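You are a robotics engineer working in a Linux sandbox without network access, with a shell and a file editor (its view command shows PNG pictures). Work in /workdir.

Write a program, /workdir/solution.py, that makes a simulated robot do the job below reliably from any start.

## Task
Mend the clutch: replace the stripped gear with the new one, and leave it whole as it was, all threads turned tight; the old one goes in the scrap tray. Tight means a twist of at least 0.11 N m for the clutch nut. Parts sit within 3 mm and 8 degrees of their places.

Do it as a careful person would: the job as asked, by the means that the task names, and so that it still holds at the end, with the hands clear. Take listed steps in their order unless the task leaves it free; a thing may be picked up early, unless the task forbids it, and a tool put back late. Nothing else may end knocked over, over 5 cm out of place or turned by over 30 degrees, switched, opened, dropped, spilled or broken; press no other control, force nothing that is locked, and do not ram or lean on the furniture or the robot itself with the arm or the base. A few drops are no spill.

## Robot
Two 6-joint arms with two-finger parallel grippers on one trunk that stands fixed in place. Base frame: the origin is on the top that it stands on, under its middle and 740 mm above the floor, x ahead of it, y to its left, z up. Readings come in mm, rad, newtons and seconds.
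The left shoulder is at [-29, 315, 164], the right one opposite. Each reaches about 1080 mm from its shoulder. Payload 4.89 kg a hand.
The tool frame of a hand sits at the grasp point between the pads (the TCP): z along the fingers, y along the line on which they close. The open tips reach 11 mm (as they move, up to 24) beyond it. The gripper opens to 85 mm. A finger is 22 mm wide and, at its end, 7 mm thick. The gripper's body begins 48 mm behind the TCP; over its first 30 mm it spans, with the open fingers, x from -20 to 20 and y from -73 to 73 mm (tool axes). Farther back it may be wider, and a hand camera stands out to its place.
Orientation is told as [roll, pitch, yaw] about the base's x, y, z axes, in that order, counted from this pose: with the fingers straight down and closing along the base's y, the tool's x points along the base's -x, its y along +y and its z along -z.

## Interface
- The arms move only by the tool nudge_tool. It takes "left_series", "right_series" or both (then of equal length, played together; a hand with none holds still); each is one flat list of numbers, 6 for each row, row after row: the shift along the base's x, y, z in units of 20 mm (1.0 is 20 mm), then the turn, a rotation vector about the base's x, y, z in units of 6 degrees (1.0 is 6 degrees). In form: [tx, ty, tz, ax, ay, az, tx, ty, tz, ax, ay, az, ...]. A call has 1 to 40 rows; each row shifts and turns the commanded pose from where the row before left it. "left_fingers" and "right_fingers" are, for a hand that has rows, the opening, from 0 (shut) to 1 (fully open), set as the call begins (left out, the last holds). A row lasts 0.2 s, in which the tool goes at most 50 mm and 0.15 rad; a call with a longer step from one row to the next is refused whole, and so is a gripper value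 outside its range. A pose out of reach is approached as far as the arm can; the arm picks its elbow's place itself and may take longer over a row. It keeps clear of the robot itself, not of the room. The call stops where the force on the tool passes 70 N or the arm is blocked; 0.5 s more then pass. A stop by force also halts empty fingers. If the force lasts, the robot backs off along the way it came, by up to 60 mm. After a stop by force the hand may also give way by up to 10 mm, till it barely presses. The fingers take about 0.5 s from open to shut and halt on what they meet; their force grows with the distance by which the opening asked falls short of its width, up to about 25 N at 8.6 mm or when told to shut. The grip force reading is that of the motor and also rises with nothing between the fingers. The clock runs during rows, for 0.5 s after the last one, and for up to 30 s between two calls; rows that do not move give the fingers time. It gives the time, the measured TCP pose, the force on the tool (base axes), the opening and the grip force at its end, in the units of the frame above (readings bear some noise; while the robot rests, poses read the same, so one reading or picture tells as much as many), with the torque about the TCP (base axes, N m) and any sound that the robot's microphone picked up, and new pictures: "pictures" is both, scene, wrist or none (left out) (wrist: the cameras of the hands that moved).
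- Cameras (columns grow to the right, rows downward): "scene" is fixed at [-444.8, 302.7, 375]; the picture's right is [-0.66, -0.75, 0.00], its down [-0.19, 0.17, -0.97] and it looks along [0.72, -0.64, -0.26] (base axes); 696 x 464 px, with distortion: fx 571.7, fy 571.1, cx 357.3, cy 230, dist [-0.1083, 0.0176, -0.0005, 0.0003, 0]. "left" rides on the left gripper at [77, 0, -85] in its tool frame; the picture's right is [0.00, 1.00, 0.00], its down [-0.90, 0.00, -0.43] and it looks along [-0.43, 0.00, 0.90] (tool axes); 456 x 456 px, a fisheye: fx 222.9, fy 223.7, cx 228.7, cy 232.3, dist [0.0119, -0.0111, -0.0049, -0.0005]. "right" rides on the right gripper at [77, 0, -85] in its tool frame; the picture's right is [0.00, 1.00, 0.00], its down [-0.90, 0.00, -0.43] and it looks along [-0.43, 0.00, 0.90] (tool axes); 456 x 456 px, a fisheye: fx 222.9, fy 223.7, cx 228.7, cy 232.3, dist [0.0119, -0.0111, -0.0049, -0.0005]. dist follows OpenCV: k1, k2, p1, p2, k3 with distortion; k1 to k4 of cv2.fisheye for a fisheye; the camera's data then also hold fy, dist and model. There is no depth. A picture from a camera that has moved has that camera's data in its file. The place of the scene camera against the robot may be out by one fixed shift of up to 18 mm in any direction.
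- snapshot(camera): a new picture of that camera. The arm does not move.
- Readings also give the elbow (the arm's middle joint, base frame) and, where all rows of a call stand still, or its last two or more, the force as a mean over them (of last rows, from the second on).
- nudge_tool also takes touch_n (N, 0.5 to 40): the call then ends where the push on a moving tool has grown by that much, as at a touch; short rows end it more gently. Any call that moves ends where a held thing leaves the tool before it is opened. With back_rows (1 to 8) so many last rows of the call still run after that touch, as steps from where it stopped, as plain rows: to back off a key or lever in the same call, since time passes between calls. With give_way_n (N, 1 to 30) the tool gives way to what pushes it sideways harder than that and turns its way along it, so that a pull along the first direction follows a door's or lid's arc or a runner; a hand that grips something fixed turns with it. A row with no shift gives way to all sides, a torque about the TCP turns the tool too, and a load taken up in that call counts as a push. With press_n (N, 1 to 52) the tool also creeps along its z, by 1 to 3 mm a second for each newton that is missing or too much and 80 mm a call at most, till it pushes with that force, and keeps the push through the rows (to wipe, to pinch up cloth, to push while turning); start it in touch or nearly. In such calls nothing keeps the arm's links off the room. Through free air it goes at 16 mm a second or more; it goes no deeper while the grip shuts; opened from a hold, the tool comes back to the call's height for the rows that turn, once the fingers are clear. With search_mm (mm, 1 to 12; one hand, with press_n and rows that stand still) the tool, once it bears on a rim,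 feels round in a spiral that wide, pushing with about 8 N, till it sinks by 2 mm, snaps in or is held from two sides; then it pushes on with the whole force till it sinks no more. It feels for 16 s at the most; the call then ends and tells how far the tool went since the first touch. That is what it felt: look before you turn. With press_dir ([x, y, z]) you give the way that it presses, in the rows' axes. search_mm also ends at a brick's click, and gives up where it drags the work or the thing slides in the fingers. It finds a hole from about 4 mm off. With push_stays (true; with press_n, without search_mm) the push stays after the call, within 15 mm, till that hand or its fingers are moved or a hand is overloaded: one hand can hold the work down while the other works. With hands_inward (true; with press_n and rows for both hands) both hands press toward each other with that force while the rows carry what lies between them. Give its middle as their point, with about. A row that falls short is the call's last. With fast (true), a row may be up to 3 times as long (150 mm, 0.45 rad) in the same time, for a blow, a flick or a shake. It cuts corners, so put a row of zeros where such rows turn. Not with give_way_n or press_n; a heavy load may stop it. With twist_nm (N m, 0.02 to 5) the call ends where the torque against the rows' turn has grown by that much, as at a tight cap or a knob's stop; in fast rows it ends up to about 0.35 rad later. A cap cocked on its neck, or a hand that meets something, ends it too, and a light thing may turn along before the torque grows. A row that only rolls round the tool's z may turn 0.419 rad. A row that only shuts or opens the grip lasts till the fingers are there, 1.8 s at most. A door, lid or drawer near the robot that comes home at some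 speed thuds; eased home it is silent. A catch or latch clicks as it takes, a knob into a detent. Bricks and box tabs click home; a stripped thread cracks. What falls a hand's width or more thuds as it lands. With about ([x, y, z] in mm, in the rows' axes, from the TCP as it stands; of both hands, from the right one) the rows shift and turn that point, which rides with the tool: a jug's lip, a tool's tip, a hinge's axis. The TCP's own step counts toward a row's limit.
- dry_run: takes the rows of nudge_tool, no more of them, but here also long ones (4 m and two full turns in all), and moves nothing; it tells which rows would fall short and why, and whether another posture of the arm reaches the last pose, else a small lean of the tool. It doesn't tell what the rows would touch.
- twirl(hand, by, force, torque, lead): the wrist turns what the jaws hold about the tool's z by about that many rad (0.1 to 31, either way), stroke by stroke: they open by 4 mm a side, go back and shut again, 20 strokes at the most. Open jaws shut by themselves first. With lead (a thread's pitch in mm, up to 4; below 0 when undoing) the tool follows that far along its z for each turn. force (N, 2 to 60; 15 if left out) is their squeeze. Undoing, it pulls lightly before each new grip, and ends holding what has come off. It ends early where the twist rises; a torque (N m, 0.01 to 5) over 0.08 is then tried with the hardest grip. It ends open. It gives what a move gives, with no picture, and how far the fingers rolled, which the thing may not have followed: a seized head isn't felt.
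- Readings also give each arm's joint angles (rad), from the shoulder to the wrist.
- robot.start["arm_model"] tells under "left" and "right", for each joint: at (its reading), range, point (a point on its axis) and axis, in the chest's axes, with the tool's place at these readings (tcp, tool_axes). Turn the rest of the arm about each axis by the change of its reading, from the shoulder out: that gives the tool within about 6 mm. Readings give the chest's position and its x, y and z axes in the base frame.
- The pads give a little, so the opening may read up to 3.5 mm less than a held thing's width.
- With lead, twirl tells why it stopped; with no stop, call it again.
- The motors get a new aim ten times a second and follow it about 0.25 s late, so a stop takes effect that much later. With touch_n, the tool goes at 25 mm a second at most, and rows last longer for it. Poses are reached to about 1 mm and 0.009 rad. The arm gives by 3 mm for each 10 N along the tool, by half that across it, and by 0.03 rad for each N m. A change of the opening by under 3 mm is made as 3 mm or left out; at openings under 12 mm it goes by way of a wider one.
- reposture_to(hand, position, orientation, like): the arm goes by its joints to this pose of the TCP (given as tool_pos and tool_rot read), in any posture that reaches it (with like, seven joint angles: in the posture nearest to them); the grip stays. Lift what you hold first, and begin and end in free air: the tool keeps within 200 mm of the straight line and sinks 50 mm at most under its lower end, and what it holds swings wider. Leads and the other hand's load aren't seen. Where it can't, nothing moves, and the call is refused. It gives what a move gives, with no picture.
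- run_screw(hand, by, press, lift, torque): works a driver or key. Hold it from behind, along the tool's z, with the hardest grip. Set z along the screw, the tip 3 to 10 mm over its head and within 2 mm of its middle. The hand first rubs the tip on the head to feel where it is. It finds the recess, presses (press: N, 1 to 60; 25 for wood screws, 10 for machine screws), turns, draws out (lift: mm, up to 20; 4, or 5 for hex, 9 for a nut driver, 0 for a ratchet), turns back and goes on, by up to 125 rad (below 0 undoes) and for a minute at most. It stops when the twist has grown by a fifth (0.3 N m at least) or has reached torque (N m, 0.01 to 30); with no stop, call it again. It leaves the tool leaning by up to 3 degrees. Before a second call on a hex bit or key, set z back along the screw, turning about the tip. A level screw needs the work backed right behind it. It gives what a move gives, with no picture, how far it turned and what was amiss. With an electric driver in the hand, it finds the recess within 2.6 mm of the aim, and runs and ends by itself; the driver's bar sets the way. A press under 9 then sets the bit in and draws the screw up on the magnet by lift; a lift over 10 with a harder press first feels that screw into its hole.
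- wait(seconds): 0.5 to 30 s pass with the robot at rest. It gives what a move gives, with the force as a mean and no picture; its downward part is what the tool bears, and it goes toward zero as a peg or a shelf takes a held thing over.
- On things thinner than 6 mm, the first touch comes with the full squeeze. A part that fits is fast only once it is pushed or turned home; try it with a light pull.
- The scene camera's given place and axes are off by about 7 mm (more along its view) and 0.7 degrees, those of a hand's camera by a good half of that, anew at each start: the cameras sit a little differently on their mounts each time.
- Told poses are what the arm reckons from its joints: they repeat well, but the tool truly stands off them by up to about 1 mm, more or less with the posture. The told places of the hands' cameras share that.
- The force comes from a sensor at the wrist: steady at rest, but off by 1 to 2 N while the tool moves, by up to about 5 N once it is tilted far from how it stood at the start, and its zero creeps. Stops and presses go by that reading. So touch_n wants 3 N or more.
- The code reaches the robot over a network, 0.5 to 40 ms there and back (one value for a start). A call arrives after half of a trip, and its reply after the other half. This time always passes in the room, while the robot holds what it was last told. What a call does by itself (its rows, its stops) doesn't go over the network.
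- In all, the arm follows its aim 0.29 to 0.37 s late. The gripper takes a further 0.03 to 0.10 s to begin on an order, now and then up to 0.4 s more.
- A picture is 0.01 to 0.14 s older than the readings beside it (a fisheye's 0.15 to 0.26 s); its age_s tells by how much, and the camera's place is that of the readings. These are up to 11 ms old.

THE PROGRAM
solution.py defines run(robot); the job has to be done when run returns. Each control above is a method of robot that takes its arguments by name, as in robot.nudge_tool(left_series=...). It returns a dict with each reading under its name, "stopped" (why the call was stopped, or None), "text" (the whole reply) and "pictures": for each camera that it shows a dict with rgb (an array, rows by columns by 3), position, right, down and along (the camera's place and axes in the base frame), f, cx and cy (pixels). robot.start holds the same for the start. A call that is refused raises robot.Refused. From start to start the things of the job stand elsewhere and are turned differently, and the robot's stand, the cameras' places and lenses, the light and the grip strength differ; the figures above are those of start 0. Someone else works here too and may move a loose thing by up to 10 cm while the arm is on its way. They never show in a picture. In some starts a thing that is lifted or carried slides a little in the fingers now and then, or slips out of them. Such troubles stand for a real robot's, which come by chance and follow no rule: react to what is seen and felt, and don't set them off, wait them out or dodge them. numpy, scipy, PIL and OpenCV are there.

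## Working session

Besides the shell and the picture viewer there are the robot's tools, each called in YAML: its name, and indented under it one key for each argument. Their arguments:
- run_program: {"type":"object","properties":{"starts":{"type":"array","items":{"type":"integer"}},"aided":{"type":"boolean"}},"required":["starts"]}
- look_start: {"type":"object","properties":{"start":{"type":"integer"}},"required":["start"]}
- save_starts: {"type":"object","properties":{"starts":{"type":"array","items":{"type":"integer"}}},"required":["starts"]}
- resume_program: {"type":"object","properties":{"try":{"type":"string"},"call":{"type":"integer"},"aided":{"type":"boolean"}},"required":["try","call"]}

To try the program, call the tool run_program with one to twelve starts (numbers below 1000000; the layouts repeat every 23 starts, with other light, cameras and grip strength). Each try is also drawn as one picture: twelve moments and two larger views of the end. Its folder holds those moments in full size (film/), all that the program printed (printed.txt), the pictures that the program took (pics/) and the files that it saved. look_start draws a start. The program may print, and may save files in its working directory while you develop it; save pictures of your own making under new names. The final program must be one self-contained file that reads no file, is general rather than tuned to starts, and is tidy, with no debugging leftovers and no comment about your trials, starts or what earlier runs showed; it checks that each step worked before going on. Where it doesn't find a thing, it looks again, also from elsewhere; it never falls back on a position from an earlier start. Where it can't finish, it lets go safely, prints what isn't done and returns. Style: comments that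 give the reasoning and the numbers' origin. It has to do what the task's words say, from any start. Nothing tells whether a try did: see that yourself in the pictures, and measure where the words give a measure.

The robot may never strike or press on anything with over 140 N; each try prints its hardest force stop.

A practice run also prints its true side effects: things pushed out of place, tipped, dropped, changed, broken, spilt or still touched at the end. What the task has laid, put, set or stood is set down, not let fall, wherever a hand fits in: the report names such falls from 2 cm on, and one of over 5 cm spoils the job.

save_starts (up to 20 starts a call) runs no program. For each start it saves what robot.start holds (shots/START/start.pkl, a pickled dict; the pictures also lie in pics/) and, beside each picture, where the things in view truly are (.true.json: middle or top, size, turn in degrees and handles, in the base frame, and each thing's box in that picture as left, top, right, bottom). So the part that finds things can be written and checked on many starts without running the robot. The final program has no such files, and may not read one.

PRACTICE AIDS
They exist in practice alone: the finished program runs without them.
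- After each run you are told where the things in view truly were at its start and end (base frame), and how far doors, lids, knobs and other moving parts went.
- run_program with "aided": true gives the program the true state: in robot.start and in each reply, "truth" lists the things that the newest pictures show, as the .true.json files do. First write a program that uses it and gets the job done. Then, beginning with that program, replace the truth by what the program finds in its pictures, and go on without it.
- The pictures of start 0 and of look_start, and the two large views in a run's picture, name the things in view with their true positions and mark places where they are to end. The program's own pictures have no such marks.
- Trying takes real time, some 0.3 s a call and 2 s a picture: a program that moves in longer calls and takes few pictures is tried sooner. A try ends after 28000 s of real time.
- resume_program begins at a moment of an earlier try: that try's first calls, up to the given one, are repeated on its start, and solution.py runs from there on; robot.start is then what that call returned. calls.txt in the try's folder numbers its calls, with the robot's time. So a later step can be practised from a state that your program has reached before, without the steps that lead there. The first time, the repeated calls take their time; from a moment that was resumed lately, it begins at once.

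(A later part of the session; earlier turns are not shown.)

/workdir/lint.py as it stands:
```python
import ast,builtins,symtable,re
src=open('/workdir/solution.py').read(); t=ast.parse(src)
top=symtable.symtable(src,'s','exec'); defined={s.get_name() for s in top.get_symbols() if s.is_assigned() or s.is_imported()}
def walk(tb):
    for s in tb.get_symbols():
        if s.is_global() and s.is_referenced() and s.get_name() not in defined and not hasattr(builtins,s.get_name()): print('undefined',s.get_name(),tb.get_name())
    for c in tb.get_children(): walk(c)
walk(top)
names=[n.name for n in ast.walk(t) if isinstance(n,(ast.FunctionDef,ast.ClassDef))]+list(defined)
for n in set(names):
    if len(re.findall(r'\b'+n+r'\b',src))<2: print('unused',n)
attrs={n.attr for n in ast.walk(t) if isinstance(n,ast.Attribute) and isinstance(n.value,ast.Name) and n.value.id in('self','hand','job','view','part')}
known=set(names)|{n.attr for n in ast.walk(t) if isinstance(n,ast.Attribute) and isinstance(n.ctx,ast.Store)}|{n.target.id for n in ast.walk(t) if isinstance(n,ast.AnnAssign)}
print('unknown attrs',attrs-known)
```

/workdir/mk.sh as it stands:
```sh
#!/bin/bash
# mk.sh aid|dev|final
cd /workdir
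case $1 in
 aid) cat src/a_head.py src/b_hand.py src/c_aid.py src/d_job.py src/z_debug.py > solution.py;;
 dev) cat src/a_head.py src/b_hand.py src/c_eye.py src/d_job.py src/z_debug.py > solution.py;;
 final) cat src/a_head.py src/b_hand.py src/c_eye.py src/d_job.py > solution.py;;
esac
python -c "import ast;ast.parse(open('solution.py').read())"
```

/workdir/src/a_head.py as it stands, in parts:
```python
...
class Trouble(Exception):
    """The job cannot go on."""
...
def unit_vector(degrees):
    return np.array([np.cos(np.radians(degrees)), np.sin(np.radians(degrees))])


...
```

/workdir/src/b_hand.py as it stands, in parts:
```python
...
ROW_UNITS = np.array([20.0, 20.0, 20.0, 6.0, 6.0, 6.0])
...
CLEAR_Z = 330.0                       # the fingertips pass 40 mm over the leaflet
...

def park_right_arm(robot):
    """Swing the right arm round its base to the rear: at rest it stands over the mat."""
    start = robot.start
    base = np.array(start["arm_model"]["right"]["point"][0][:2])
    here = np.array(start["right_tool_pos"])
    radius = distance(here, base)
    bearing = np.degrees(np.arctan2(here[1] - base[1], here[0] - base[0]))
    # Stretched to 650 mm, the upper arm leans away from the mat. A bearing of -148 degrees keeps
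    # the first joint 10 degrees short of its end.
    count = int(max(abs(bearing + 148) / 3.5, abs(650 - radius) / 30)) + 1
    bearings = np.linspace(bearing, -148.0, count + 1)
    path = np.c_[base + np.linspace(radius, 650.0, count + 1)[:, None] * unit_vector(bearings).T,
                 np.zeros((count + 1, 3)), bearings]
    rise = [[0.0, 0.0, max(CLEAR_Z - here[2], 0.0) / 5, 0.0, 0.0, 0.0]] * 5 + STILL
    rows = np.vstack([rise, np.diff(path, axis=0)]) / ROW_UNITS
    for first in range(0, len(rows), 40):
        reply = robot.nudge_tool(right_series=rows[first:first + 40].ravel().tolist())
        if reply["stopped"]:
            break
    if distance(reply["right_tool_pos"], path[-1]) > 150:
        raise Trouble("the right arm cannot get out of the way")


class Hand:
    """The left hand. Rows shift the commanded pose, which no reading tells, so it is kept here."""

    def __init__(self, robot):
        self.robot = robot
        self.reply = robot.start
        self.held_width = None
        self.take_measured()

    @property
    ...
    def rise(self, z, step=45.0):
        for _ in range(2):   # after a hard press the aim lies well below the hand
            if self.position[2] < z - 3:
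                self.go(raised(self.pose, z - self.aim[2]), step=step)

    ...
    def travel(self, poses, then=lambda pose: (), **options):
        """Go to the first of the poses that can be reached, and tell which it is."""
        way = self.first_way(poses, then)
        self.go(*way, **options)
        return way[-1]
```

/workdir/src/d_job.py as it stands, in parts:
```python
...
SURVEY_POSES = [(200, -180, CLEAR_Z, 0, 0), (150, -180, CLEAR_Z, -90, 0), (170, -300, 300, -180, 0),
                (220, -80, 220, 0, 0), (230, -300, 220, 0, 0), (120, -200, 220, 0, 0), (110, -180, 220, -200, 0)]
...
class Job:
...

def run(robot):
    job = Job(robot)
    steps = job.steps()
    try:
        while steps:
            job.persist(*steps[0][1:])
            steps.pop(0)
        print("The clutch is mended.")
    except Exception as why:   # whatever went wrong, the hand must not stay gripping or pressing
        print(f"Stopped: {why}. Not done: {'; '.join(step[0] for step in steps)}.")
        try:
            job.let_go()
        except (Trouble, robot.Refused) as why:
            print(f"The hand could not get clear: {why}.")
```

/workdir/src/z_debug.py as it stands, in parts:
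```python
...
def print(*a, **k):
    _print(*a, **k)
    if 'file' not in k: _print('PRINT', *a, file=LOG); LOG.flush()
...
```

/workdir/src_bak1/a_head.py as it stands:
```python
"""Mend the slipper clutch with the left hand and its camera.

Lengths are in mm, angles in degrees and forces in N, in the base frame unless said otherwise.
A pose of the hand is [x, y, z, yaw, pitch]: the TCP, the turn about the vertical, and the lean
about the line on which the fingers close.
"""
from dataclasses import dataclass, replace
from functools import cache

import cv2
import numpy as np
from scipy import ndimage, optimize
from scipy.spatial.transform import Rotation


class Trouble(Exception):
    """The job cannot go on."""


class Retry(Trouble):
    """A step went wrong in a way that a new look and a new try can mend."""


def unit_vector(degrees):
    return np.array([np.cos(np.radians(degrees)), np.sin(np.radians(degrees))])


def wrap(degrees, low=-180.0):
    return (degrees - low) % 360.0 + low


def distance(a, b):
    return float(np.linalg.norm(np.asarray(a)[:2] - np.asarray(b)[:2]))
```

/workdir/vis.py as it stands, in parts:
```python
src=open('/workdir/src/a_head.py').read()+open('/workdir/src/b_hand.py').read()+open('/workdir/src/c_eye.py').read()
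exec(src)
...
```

```bash
cd /workdir && sed -n 295,390p src/d_job.py; ls runs/035_start76 runs/035_start76/film | head -40; cat runs/035_start76/calls.txt | head; cat runs/035_start76/printed.txt; cat runs/035_start79/calls.txt | head; cat runs/035_start79/printed.txt
```

```text
        hand, hover = self.hand, way[-1]
        hand.go(*way)
        # A part that has slid in the fingers touches a little sooner, or the fingertips touch first.
        if hand.feel_down(hover[2] - 15, step=3.0) or not hand.feel_down(hover[2] - 32 - part.tips):
            raise Retry(f"the {part.name} did not meet the surface where it should")
        self.release(part, room)
        part.xy, part.z = np.array(xy[:2]), z
        hand.go(raised(hand.pose, 45), step=15.0)

    def free_spots(self, part):
        """Bare places on the mat, near the unit but with room for the hand, the best first."""
        posts = np.array(ROBOT_POSTS + self.unit_posts() + self.other_posts(but=part))
        gaps = (np.linalg.norm(MAT_GRID[:, None] - posts[:, :2], axis=2) - posts[:, 2]).min(axis=1)
        from_leaflet = self.eye.before_leaflet(MAT_GRID)
        good = (gaps > part.radius + 20) & (self.overview.room(MAT_GRID) > part.radius + 6) & (from_leaflet > 55)
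        good &= np.linalg.norm(MAT_GRID - self.tray[:2], axis=1) > 70   # half the tray's diagonal
        # To turn freely, the hand needs this much room from things, leaflet, mast and right arm.
        from_mast, from_arm = (np.linalg.norm(MAT_GRID - post[:2], axis=1) for post in ROBOT_POSTS)
        lacks = [part.radius + 50 - gaps, 70 - from_leaflet, 175 - from_mast, 220 - from_arm]
        cost = np.linalg.norm(MAT_GRID - self.unit[:2], axis=1) + 3 * np.maximum(lacks, 0).sum(axis=0)
        return MAT_GRID[good][np.argsort(cost[good])]

    def lay_aside(self, part, pitch=None):
        if pitch is None:
            pitch = min(PITCHES, key=lambda other: abs(other - self.hand.pose[4]))
        for xy in self.free_spots(part)[::3]:
            # The place has to suit the hand as it leans now, and upright fingers later on.
            poses, upright = (list(self.table_poses(part, xy, 0.0, [lean]))[:4] for lean in (pitch, 0.0))
            try:
                self.hand.first_way(raised(pose, -3) for pose in upright)
                way = self.way_down(xy, 0.0, poses)
            except Retry:
                continue
            self.set_down(part, xy, 0.0, way)
            return
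        raise Trouble(f"there is no room for the {part.name}")

    def scrap(self, part):
        for _ in range(ATTEMPTS):
            before = self.tray
            if not self.spot_tray(self.look_at(before, yaws_near(self.hand.pose[3]), back=70.0)):
                self.find_things()
            if distance(self.tray, before) < 6:
                break
        poses = self.table_poses(part, self.tray[:2], TRAY_FLOOR, [0.0])
        self.set_down(part, self.tray, TRAY_FLOOR, self.way_down(self.tray, TRAY_FLOOR, poses), room=7.0)

    def check_grip(self, part, view):
        """Have a part taken anew if it has slid in the fingers by more than the chamfers can catch."""
        hand = self.hand
        shift = self.eye.held_shift(view, part, hand.position + hand.axes @ self.held, hand.pose[3])
        # Past the third time the fault is more likely the picture's, and touch has to tell.
        if (shift is None or abs(shift) > 2.3) and part.regrips < 3:
            part.regrips += 1
            raise Retry(f"the {part.name} has slid in the fingers")

    def slide_down(self, part, level, seat):
        """Lower a held part from just over the shaft, and tell whether it is felt to land on its seat.

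        The level is the height of the TCP less that of the part's underside.
        """
        hand = self.hand
        touched = hand.feel_down(level + SHAFT_TOP - 7)
        if touched and hand.position[2] > level + SHAFT_TOP - 2.8:
            # It stands on the chamfers: a light press lets it slide to the middle.
            hand.play(STILL * 5, press_n=6.0, give_way_n=1.0)
            if hand.position[2] > level + SHAFT_TOP - 2.5:
                return False
        if part is not self.nut:
            hand.feel_down(level + seat + 4, step=2.0)
            touched = hand.feel_down(level + seat - 6)
        # A gear on the pinion's teeth would be 7 mm too high; a slide in the fingers makes up to 3.
        return touched and hand.position[2] < level + seat + 4.5

    def mount(self, part):
        """Thread the held part onto the shaft and leave it on its seat."""
        hand = self.hand
        if abs(hand.pose[4]) > 3:   # only upright fingers can follow the shaft
            self.lay_aside(part)
            self.take_from_table(part)
        seat = NUT_FREE if part is self.nut else part.seat
        for attempt in range(3):
            self.check_grip(part, self.look_at_unit(self.shaft_yaws(part)))
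            # Each new attempt turns a gear by half a tooth, so that it meshes with the pinion.
            yaws = np.array(self.shaft_yaws(part)) - 3.5 * attempt
            hovers = (self.held_pose(self.unit, SHAFT_TOP + 5, yaw) for yaw in yaws)
            hover = hand.first_way(hovers, lambda pose: [raised(pose, seat - SHAFT_TOP - 5)])[-1]
            hand.go(raised(hover, TRAVEL_Z - hover[2]))
            hand.settle(hover)
            if self.slide_down(part, hover[2] - SHAFT_TOP - 5, seat):
                self.release(part, 10.0)
                part.on_shaft = True
                hand.rise(TRAVEL_Z, step=15.0)
                return
            hand.rise(TRAVEL_Z, step=5.0)
        raise Retry(f"the {part.name} did not go down the shaft")
runs/035_start76:
calls.txt
film
film.png
log.txt
pics
printed.txt
solution.py

runs/035_start76/film:
00_0s.png
01_0s.png
02_0s.png
03_0s.png
04_0s.png
05_0s.png
06_4s.png
07_4s.png
08_4s.png
09_4s.png
10_4s.png
11_4s.png
1 2.6 s nudge_tool
2 3.9 s nudge_tool
Stopped: the right arm cannot get out of the way. Not done: move the right arm aside; find the things; check the camera; make room; loosen the nut; take off the clutch nut; take off the clutch spring; take off the pressure plate; take off the stripped gear; put on the new gear; put on the pressure plate; put on the clutch spring; put on the clutch nut; tighten the nut; put the unit back; see that the stripped gear is in the tray.
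1 3.5 s nudge_tool
2 4.8 s nudge_tool
Stopped: the right arm cannot get out of the way. Not done: move the right arm aside; find the things; check the camera; make room; loosen the nut; take off the clutch nut; take off the clutch spring; take off the pressure plate; take off the stripped gear; put on the new gear; put on the pressure plate; put on the clutch spring; put on the clutch nut; tighten the nut; put the unit back; see that the stripped gear is in the tray.
```

```bash
cd /workdir && python - <<'E'
import pickle,glob,numpy as np,json
for s in sorted(int(p.split('/')[1]) for p in glob.glob('shots/*')):
    st=pickle.load(open(f'shots/{s}/start.pkl','rb'))
    print(s,'L',st['left_tool_pos'],'R',st['right_tool_pos'],'Relb',st['right_elbow'],'base',np.round(st['arm_model']['right']['point'][0]), 'rot', st['right_tool_rot'])
E
cat shots/76/pics/*right*.true.json | python -c "import json,sys; d=json.load(sys.stdin); print(d if not isinstance(d,list) else [ (t['name'],t.get('centre')) for t in d])"
```

```text
0 L [387.0, -31.7, 343.5] R [464.4, -570.1, 282.3] Relb [3.0, -365.9, 582.0] base [  60. -420.    0.] rot [-0.005, -0.002, 0.003]
1 L [385.4, -52.0, 343.7] R [300.5, -772.9, 269.6] Relb [44.9, -340.0, 580.9] base [  60. -420.    0.] rot [-0.001, -0.002, 0.003]
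2 L [388.8, -8.3, 343.1] R [426.5, -556.0, 268.5] Relb [-27.0, -336.0, 571.1] base [  60. -420.    0.] rot [0.0, -0.003, 0.0]
3 L [386.7, -32.9, 303.4] R [420.6, -617.2, 272.6] Relb [-1.0, -342.1, 577.1] base [  60. -420.    0.] rot [0.0, -0.002, 0.002]
4 L [388.7, -5.3, 358.0] R [425.4, -501.6, 352.9] Relb [-54.0, -336.1, 565.0] base [  60. -420.    0.] rot [-0.004, -0.002, 0.002]
5 L [384.4, -52.0, 350.1] R [419.8, -548.4, 295.5] Relb [-37.0, -328.9, 568.0] base [  60. -420.    0.] rot [0.0, 0.0, 0.002]
6 L [387.4, -27.2, 366.6] R [484.9, -580.3, 272.9] Relb [22.8, -382.0, 586.1] base [  60. -420.    0.] rot [-0.002, 0.0, 0.002]
7 L [387.8, -21.8, 333.6] R [402.6, -553.5, 334.2] Relb [-45.0, -312.9, 562.1] base [  60. -420.    0.] rot [-0.002, -0.002, 0.002]
8 L [384.6, -53.1, 290.9] R [419.8, -485.7, 300.7] Relb [-65.0, -334.1, 561.1] base [  60. -420.    0.] rot [0.0, 0.0, 0.002]
9 L [381.6, -71.6, 344.6] R [386.7, -406.1, 276.7] Relb [-117.0, -342.0, 542.8] base [  60. -420.    0.] rot [0.0, 0.0, 0.001]
10 L [386.1, -42.9, 300.5] R [388.5, -572.0, 269.9] Relb [-40.0, -304.0, 561.0] base [  60. -420.    0.] rot [0.0, 0.002, 0.002]
11 L [386.9, -35.4, 352.7] R [413.3, -591.4, 323.9] Relb [-21.0, -326.0, 571.0] base [  60. -420.    0.] rot [-0.002, -0.005, -0.001]
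12 L [388.2, -2.9, 358.9] R [387.0, -405.9, 289.1] Relb [-116.8, -342.0, 543.0] base [  60. -420.    0.] rot [0.0, 0.0, 0.002]
13 L [385.3, -48.7, 327.4] R [444.6, -460.8, 274.6] Relb [-49.1, -358.0, 570.0] base [  60. -420.    0.] rot [0.002, 0.0, 0.0]
14 L [388.2, -6.3, 263.2] R [437.6, -478.6, 356.5] Relb [-52.0, -349.0, 568.0] base [  60. -420.    0.] rot [0.003, 0.004, -0.001]
15 L [466.4, -88.1, 291.3] R [399.2, -546.0, 362.3] Relb [-49.0, -312.2, 560.1] base [  60. -420.    0.] rot [0.0, 0.0, 0.0]
16 L [465.5, -91.4, 323.6] R [435.7, -505.5, 338.0] Relb [-45.8, -343.0, 568.4] base [  60. -420.    0.] rot [-0.002, 0.0, 0.002]
17 L [466.7, -88.1, 345.0] R [407.5, -489.6, 313.0] Relb [-73.2, -323.0, 555.8] base [  60. -420.    0.] rot [-0.002, -0.001, 0.0]
18 L [382.4, -64.2, 336.5] R [424.4, -535.3, 294.1] Relb [-40.8, -332.2, 568.1] base [  60. -420.    0.] rot [-0.002, -0.002, 0.002]
19 L [384.0, -59.8, 353.1] R [386.2, -406.8, 286.6] Relb [-117.0, -340.9, 542.1] base [  60. -420.    0.] rot [0.0, 0.0, 0.0]
20 L [388.4, -21.6, 348.8] R [359.9, -430.4, 296.6] Relb [-132.9, -307.2, 526.0] base [  60. -420.    0.] rot [0.0, 0.0, 0.0]
21 L [388.2, 0.0, 356.0] R [440.4, -647.3, 342.2] Relb [19.1, -363.0, 582.9] base [  60. -420.    0.] rot [0.002, -0.002, 0.0]
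22 L [387.8, -20.4, 275.8] R [448.3, -596.0, 277.0] Relb [4.0, -359.0, 581.2] base [  60. -420.    0.] rot [0.0, 0.002, 0.002]
23 L [474.6, -10.4, 332.4] R [312.6, -784.6, 263.2] Relb [48.8, -359.0, 585.1] base [  60. -420.    0.] rot [0.0, 0.0, 0.0]
24 L [386.6, -38.7, 360.9] R [366.2, -425.2, 328.0] Relb [-128.0, -315.8, 530.9] base [  60. -420.    0.] rot [0.0, 0.0, 0.002]
25 L [468.0, -78.8, 362.7] R [372.4, -481.8, 368.8] Relb [-95.1, -298.1, 541.0] base [  60. -420.    0.] rot [-0.002, 0.0, 0.002]
30 L [474.7, -10.7, 326.1] R [382.7, -410.4, 264.7] Relb [-119.0, -336.9, 539.9] base [  60. -420.    0.] rot [0.0, -0.002, 0.002]
33 L [384.8, -48.1, 316.7] R [410.4, -470.7, 277.0] Relb [-76.0, -331.9, 557.0] base [  60. -420.    0.] rot [0.0, 0.0, 0.0]
53 L [386.1, -34.3, 351.3] R [422.2, -587.3, 314.5] Relb [-18.0, -334.0, 573.1] base [  60. -420.    0.] rot [-0.002, 0.0, -0.002]
56 L [388.6, -4.7, 317.3] R [420.8, -568.5, 369.4] Relb [-26.9, -331.2, 570.0] base [  60. -420.    0.] rot [-0.002, -0.002, 0.002]
76 L [387.8, -27.8, 364.1] R [488.4, -597.7, 307.2] Relb [28.7, -385.1, 586.1] base [  60. -420.    0.] rot [0.0, 0.0, 0.002]
79 L [381.1, -74.7, 370.6] R [442.6, -470.8, 270.1] Relb [-47.9, -355.0, 570.1] base [  60. -420.    0.] rot [-0.003, -0.002, 0.005]
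{'time_s': 0.0, 'things': [{'name': 'drive unit', 'centre': [184.0, -173.0, 51.0], 'size': [108.0, 52.0, 101.0], 'yaw': -165.0, 'tilt': 0, 'foot_top_z': [0.0, 101.0], 'box': [384, 25, 455, 108]}, {'name': 'new gear', 'centre': [98.0, -297.0, 17.0], 'size': [49.0, 49.0, 7.0], 'yaw': -75.0, 'tilt': 0, 'foot_top_z': [13.0, 20.0], 'box': [362, 9, 393, 31]}, {'name': 'pressure plate', 'centre': [182.0, -173.0, 71.0], 'size': [36.0, 36.0, 13.0], 'yaw': -165.0, 'tilt': 0, 'foot_top_z': [65.0, 78.0], 'box': [421, 49, 440, 73]}, {'name': 'clutch nut', 'centre': [182.0, -173.0, 98.0], 'size': [22.0, 22.0, 13.0], 'yaw': -165.0, 'tilt': 0, 'foot_top_z': [92.0, 105.0]}, {'name': 'stripped gear', 'centre': [182.0, -173.0, 62.0], 'size': [49.0, 49.0, 7.0], 'yaw': -165.0, 'tilt': 0, 'foot_top_z': [58.0, 65.0], 'box': [413, 42, 443, 79]}, {'name': 'scrap tray', 'top': [200.0, -25.0, 4.0], 'size': [92.0, 92.0], 'yaw': -90.0}, {'name': 'leaflet', 'centre': [387.0, -241.0, 133.0], 'size': [420.0, 193.0, 265.0], 'yaw': -96.0, 'tilt': 0, 'foot_top_z': [0.0, 265.0], 'box': [291, 59, 477, 206]}, {'name': 'scrap tray', 'centre': [200.0, -25.0, 11.0], 'size': [100.0, 100.0, 22.0], 'yaw': -90.0, 'tilt': 0, 'foot_top_z': [0.0, 22.0], 'box': [423, 60, 457, 113]}]}
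```

```bash
cd /workdir && python - <<'E'
from PIL import Image
ims=[Image.open(p).convert('RGB') for p in ['runs/035_start76/film/11_4s.png','runs/035_start79/film/11_4s.png']]
print([i.size for i in ims])
W=sum(i.width for i in ims);H=max(i.height for i in ims)
o=Image.new('RGB',(W,H));x=0
for i in ims:o.paste(i,(x,0));x+=i.width
o.save('v/s1.png')
E
python - <<'E'
from PIL import Image
im=Image.open('/workdir/runs/035_start76/film.png');print(im.size)
E
```

```text
(1280, 1000)Traceback (most recent call last):
  File "<stdin>", line 2, in <module>
    fp = builtins.open(filename, "rb")
FileNotFoundError: [Errno 2] No such file or directory: 'runs/035_start79/film/11_4s.png'
```

View /workdir/runs/035_start76/film.png

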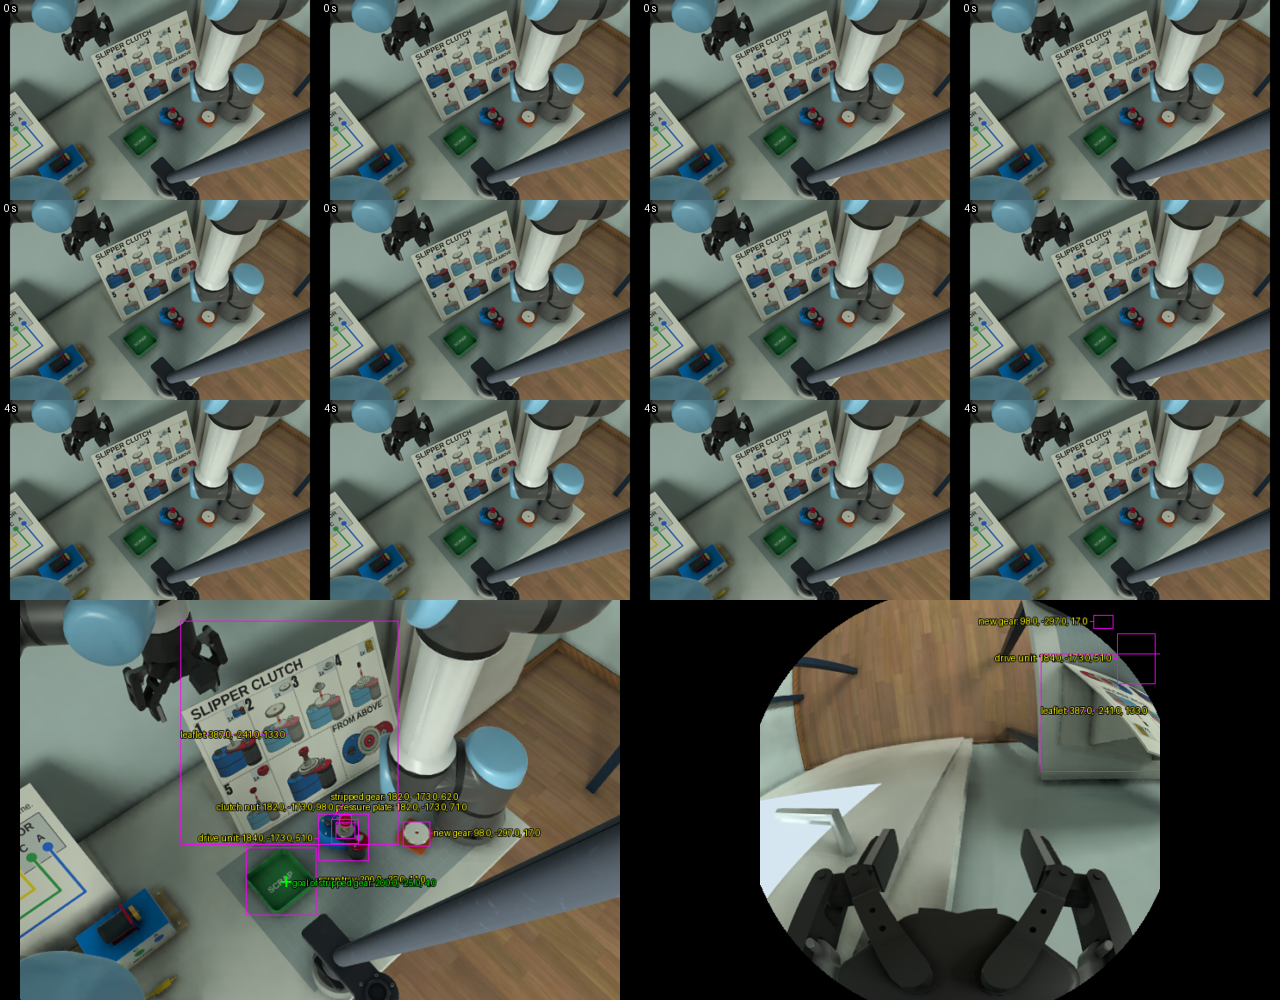

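```bash
cd /workdir && python - <<'E'
s=open('src/b_hand.py').read()
a=s.index('def park_right_arm'); b=s.index('class Hand:')
new='''def park_right_arm(robot):
    """Swing the right arm round its base to the rear: at rest it stands over the mat."""
    base = np.array(robot.start["arm_model"]["right"]["point"][0][:2])

    def polar(reply):
        x, y, z = np.array(reply["right_tool_pos"]) - (*base, 0.0)
        return np.degrees(np.arctan2(y, x)), np.hypot(x, y), z

    bearing, radius, z = polar(robot.start)
    high = max(z, CLEAR_Z)
    # The hand starts close to the wall, so it stays drawn in until it has turned away from there.
    # Stretched to 650 mm, the upper arm then leans away from the mat. A bearing of -148 degrees
    # keeps the first joint 10 degrees short of its end.
    stations = np.array([(bearing, radius, z), (bearing, radius, high), (bearing, 320, high),
                         (-85, 320, high), (-148, 650, high)])
    counts = (np.abs(np.diff(stations, axis=0)) / (3.0, 30.0, 30.0)).max(axis=1).astype(int) + 1
    bearings, radii, heights = np.vstack([stations[0], *(np.linspace(a, b, count + 1)[1:] for a, b, count
                                                         in zip(stations, stations[1:], counts))]).T
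    path = np.c_[radii[:, None] * unit_vector(bearings).T, heights, np.zeros((len(radii), 2)), bearings]
    rows = np.diff(path, axis=0) / ROW_UNITS
    for batch in np.array_split(rows, 2):
        # No camera sees this part of the room, so the hand feels its way.
        reply = robot.nudge_tool(right_series=batch.ravel().tolist(), touch_n=8.0)
        if reply["stopped"]:
            back = np.linalg.norm(path[:, :2] + base - reply["right_tool_pos"][:2], axis=1).argmin()
            reply = robot.nudge_tool(right_series=(-rows[max(back - 1, 0)]).tolist())
            break
    if polar(reply)[0] > -100:
        raise Trouble("the right arm cannot get out of the way")


'''
open('src/b_hand.py','w').write(s[:a]+new+s[b:])
open('src/t_park.py','w').write('''

def run(robot):
    class R:
        start = robot.start
        def nudge_tool(self, **k):
            r = robot.nudge_tool(**k)
            print(len(k["right_series"]) // 6, r["time_s"], r["stopped"], r["right_tool_pos"], r["right_elbow"], "short" if "out of reach" in r["text"] else "")
            return r
    park_right_arm(R())
    job = Job(robot)
    job.hand.rise(CLEAR_Z)
    job.hand.travel([SURVEY_POSES[0]])
''')
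E
cat src/a_head.py src/b_hand.py src/c_eye.py src/d_job.py src/t_park.py > solution.py
```

```text
(no output)
```

run_program:
  starts: [76,79,1,23,6,20]

```text
start 76: the program ran to its end; ended at 49 s after 4 calls; force stops 0; side effects: none; picture: runs/037_start76/film.png
truly, at the start (base frame, mm): drive unit middle [184.0, -173.0, 51.0], turned -165.0 degrees; new gear middle [98.0, -297.0, 17.0], turned -75.0 degrees; pressure plate middle [182.0, -173.0, 71.0], turned -165.0 degrees; clutch nut middle [182.0, -173.0, 98.0], turned -165.0 degrees; stripped gear middle [182.0, -173.0, 62.0], turned -165.0 degrees; scrap tray top [200.0, -25.0, 4.0], turned -90.0 degrees; leaflet middle [387.0, -241.0, 133.0], turned -96.0 degrees; scrap tray middle [200.0, -25.0, 11.0], turned -90.0 degrees
truly, at the end (base frame, mm): drive unit middle [184.0, -173.0, 51.0], turned -165.0 degrees; new gear middle [98.0, -297.0, 17.0], turned -75.0 degrees; pressure plate middle [182.0, -173.0, 71.0], turned -165.0 degrees; clutch nut middle [182.0, -173.0, 98.0], turned -165.0 degrees; stripped gear middle [182.0, -173.0, 62.0], turned -165.0 degrees; scrap tray top [200.0, -25.0, 4.0], turned -90.0 degrees; leaflet middle [387.0, -241.0, 133.0], turned -96.0 degrees; scrap tray middle [200.0, -25.0, 11.0], turned -90.0 degrees; gear stand middle [98.0, -297.0, 9.0], turned -75.0 degrees
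25 20.0 None [120.3, -734.2, 329.8] [115.0, -226.8, 539.0] 
24 47.1 None [-492.0, -764.9, 330.0] [-73.8, -476.9, 562.9]

start 79: the program ran to its end; ended at 51 s after 4 calls; force stops 0; side effects: none; picture: runs/037_start79/film.png
truly, at the start (base frame, mm): drive unit middle [162.0, -200.0, 51.0], turned -85.0 degrees; new gear middle [34.0, -288.0, 17.0], turned -60.0 degrees; pressure plate middle [163.0, -202.0, 71.0], turned -85.0 degrees; clutch spring middle [163.0, -202.0, 85.0], turned -85.0 degrees; clutch nut middle [163.0, -202.0, 98.0], turned -85.0 degrees; stripped gear middle [163.0, -202.0, 62.0], turned -85.0 degrees; scrap tray top [150.0, -25.0, 4.0], turned -90.0 degrees; leaflet middle [375.0, -140.0, 133.0], turned -84.0 degrees; scrap tray middle [150.0, -25.0, 11.0], turned -90.0 degrees
truly, at the end (base frame, mm): drive unit middle [162.0, -200.0, 51.0], turned -85.0 degrees; new gear middle [34.0, -288.0, 17.0], turned -60.0 degrees; pressure plate middle [163.0, -202.0, 71.0], turned -85.0 degrees; clutch nut middle [163.0, -202.0, 98.0], turned -85.0 degrees; stripped gear middle [163.0, -202.0, 62.0], turned -85.0 degrees; scrap tray top [150.0, -25.0, 4.0], turned -90.0 degrees; leaflet middle [375.0, -140.0, 133.0], turned -84.0 degrees; scrap tray middle [150.0, -25.0, 11.0], turned -90.0 degrees; gear stand middle [34.0, -288.0, 9.0], turned -60.0 degrees
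27 20.4 None [152.9, -726.3, 329.6] [95.0, -222.0, 539.1] 
26 48.9 None [-491.4, -764.1, 329.9] [-73.0, -476.1, 564.0]

start 1: the program ran to its end; ended at 42 s after 4 calls; force stops 0; side effects: none; picture: runs/037_start1/film.png
truly, at the start (base frame, mm): drive unit middle [136.0, -205.0, 51.0], turned -86.0 degrees; new gear middle [161.0, -327.0, 17.0], turned -110.0 degrees; pressure plate middle [136.0, -207.0, 71.0], turned -86.0 degrees; clutch spring middle [136.0, -207.0, 85.0], turned -86.0 degrees; clutch nut middle [136.0, -207.0, 98.0], turned -86.0 degrees; stripped gear middle [136.0, -207.0, 62.0], turned -86.0 degrees; scrap tray top [150.0, -25.0, 4.0], turned -90.0 degrees; leaflet middle [329.0, -108.0, 133.0], turned -82.0 degrees; scrap tray middle [150.0, -25.0, 11.0], turned -90.0 degrees
truly, at the end (base frame, mm): drive unit middle [136.0, -205.0, 51.0], turned -86.0 degrees; new gear middle [161.0, -327.0, 17.0], turned -110.0 degrees; pressure plate middle [136.0, -207.0, 71.0], turned -86.0 degrees; clutch spring middle [136.0, -207.0, 85.0], turned -86.0 degrees; clutch nut middle [136.0, -207.0, 98.0], turned -86.0 degrees; stripped gear middle [136.0, -207.0, 62.0], turned -86.0 degrees; scrap tray top [150.0, -25.0, 4.0], turned -90.0 degrees; leaflet middle [329.0, -108.0, 133.0], turned -82.0 degrees; gear stand middle [161.0, -327.0, 9.0], turned -110.0 degrees; scrap tray middle [150.0, -25.0, 11.0], turned -90.0 degrees
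20 16.6 None [36.4, -784.7, 329.7] [131.8, -284.1, 560.1] 
19 39.7 None [-491.9, -764.9, 329.8] [-74.0, -477.1, 562.9]

start 23: the program ran to its end; ended at 43 s after 4 calls; force stops 0; side effects: none; picture: runs/037_start23/film.png
truly, at the start (base frame, mm): drive unit middle [109.0, -219.0, 51.0], turned -76.0 degrees; new gear middle [155.0, -342.0, 17.0], turned -84.0 degrees; pressure plate middle [109.0, -221.0, 71.0], turned -76.0 degrees; clutch spring middle [109.0, -221.0, 85.0], turned -76.0 degrees; clutch nut middle [109.0, -221.0, 98.0], turned -76.0 degrees; stripped gear middle [109.0, -221.0, 62.0], turned -76.0 degrees; scrap tray top [200.0, -25.0, 4.0], turned -90.0 degrees; leaflet middle [382.0, -156.0, 133.0], turned -87.0 degrees; scrap tray middle [200.0, -25.0, 11.0], turned -90.0 degrees
truly, at the end (base frame, mm): drive unit middle [109.0, -219.0, 51.0], turned -76.0 degrees; new gear middle [155.0, -342.0, 17.0], turned -84.0 degrees; pressure plate middle [109.0, -221.0, 71.0], turned -76.0 degrees; clutch spring middle [109.0, -221.0, 85.0], turned -76.0 degrees; clutch nut middle [109.0, -221.0, 98.0], turned -76.0 degrees; stripped gear middle [109.0, -221.0, 62.0], turned -76.0 degrees; scrap tray top [200.0, -25.0, 4.0], turned -90.0 degrees; leaflet middle [382.0, -156.0, 133.0], turned -87.0 degrees; scrap tray middle [200.0, -25.0, 11.0], turned -90.0 degrees; gear stand middle [155.0, -342.0, 9.0], turned -84.0 degrees
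20 16.6 None [55.5, -770.0, 330.1] [133.0, -268.9, 554.9] 
20 40.6 None [-492.4, -765.0, 330.1] [-74.2, -477.0, 562.9]

start 6: the program ran to its end; ended at 51 s after 4 calls; force stops 0; side effects: none; picture: runs/037_start6/film.png
truly, at the start (base frame, mm): drive unit middle [58.0, -182.0, 51.0], turned -126.0 degrees; new gear middle [192.0, -312.0, 17.0], turned -103.0 degrees; pressure plate middle [57.0, -183.0, 71.0], turned -126.0 degrees; clutch spring middle [57.0, -183.0, 85.0], turned -126.0 degrees; clutch nut middle [57.0, -183.0, 98.0], turned -126.0 degrees; stripped gear middle [57.0, -183.0, 62.0], turned -126.0 degrees; scrap tray top [200.0, -25.0, 4.0], turned -90.0 degrees; leaflet middle [395.0, -129.0, 133.0], turned -99.0 degrees; scrap tray middle [200.0, -25.0, 11.0], turned -90.0 degrees
truly, at the end (base frame, mm): drive unit middle [58.0, -182.0, 51.0], turned -126.0 degrees; new gear middle [192.0, -312.0, 17.0], turned -103.0 degrees; pressure plate middle [57.0, -183.0, 71.0], turned -126.0 degrees; clutch spring middle [57.0, -183.0, 85.0], turned -126.0 degrees; clutch nut middle [57.0, -183.0, 98.0], turned -126.0 degrees; stripped gear middle [57.0, -183.0, 62.0], turned -126.0 degrees; scrap tray top [200.0, -25.0, 4.0], turned -90.0 degrees; leaflet middle [395.0, -129.0, 133.0], turned -99.0 degrees; gear stand middle [192.0, -312.0, 9.0], turned -103.0 degrees; scrap tray middle [200.0, -25.0, 11.0], turned -90.0 degrees
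26 20.7 None [135.9, -730.3, 330.1] [106.0, -224.0, 538.0] 
25 48.5 None [-491.6, -764.2, 329.7] [-72.1, -476.1, 564.0]

start 20: the program ran to its end; ended at 50 s after 4 calls; force stops 0; side effects: none; picture: runs/037_start20/film.png
truly, at the start (base frame, mm): drive unit middle [262.0, -116.0, 51.0], turned -120.0 degrees; new gear middle [199.0, -336.0, 17.0], turned -127.0 degrees; pressure plate middle [261.0, -118.0, 71.0], turned -120.0 degrees; clutch spring middle [261.0, -118.0, 85.0], turned -120.0 degrees; clutch nut middle [261.0, -118.0, 98.0], turned -120.0 degrees; stripped gear middle [261.0, -118.0, 62.0], turned -120.0 degrees; scrap tray top [122.0, -145.0, 4.0], turned -178.0 degrees; leaflet middle [429.0, -190.0, 133.0], turned -90.0 degrees; gear stand middle [199.0, -336.0, 9.0], turned -127.0 degrees
truly, at the end (base frame, mm): drive unit middle [262.0, -116.0, 51.0], turned -120.0 degrees; new gear middle [199.0, -336.0, 17.0], turned -127.0 degrees; pressure plate middle [261.0, -118.0, 71.0], turned -120.0 degrees; clutch spring middle [261.0, -118.0, 85.0], turned -120.0 degrees; clutch nut middle [261.0, -118.0, 98.0], turned -120.0 degrees; stripped gear middle [261.0, -118.0, 62.0], turned -120.0 degrees; scrap tray top [122.0, -145.0, 4.0], turned -178.0 degrees; leaflet middle [429.0, -190.0, 133.0], turned -90.0 degrees; scrap tray middle [122.0, -145.0, 11.0], turned -178.0 degrees; gear stand middle [199.0, -336.0, 9.0], turned -127.0 degrees
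27 18.7 None [152.6, -726.7, 330.3] [95.1, -223.0, 538.8] 
26 47.2 None [-491.3, -765.0, 330.1] [-74.0, -476.9, 564.1]
```

```bash
cd /workdir && python - <<'E'
s=open('src/b_hand.py').read()
a=s.index('    counts = (np.abs(np.diff(stations'); b=s.index('    if polar(reply)[0] > -100')
new='''    for start, end in zip(stations, stations[1:]):
        count = int((np.abs(end - start) / (3.5, 30.0, 30.0)).max()) + 1   # rows of under 50 mm
        bearings, radii, heights = np.linspace(start, end, count + 1).T
        path = np.c_[radii[:, None] * unit_vector(bearings).T, heights, np.zeros((count + 1, 2)), bearings]
        # Nothing is known of the room on that side, so the hand feels its way and yields to a touch.
        reply = robot.nudge_tool(right_series=(np.diff(path, axis=0) / ROW_UNITS).ravel().tolist(), touch_n=8.0)
        if reply["stopped"]:
            push = np.array(reply["right_wrist_force"])
            reply = robot.nudge_tool(right_series=[*(push / max(np.linalg.norm(push), 8.0)), 0.0, 0.0, 0.0])
            break
'''
s=s[:a]+new+s[b:]
s=s.replace('''    if polar(reply)[0] > -100:
''','''    if polar(reply)[0] > -100:   # short of this, the forearm is still in the left hand's way
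''')
open('src/b_hand.py','w').write(s)
E
sed -n '/^def park_right_arm/,/^class Hand/p' src/b_hand.py; ./mk.sh final; python lint.py; wc solution.py
```

```text
def park_right_arm(robot):
    """Swing the right arm round its base to the rear: at rest it stands over the mat."""
    base = np.array(robot.start["arm_model"]["right"]["point"][0][:2])

    def polar(reply):
        x, y, z = np.array(reply["right_tool_pos"]) - (*base, 0.0)
        return np.degrees(np.arctan2(y, x)), np.hypot(x, y), z

    bearing, radius, z = polar(robot.start)
    high = max(z, CLEAR_Z)
    # The hand starts close to the wall, so it stays drawn in until it has turned away from there.
    # Stretched to 650 mm, the upper arm then leans away from the mat. A bearing of -148 degrees
    # keeps the first joint 10 degrees short of its end.
    stations = np.array([(bearing, radius, z), (bearing, radius, high), (bearing, 320, high),
                         (-85, 320, high), (-148, 650, high)])
    for start, end in zip(stations, stations[1:]):
        count = int((np.abs(end - start) / (3.5, 30.0, 30.0)).max()) + 1   # rows of under 50 mm
        bearings, radii, heights = np.linspace(start, end, count + 1).T
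        path = np.c_[radii[:, None] * unit_vector(bearings).T, heights, np.zeros((count + 1, 2)), bearings]
        # Nothing is known of the room on that side, so the hand feels its way and yields to a touch.
        reply = robot.nudge_tool(right_series=(np.diff(path, axis=0) / ROW_UNITS).ravel().tolist(), touch_n=8.0)
        if reply["stopped"]:
            push = np.array(reply["right_wrist_force"])
            reply = robot.nudge_tool(right_series=[*(push / max(np.linalg.norm(push), 8.0)), 0.0, 0.0, 0.0])
            break
    if polar(reply)[0] > -100:   # short of this, the forearm is still in the left hand's way
        raise Trouble("the right arm cannot get out of the way")


class Hand:
unknown attrs set()
 1398  8787 71101 solution.py
```

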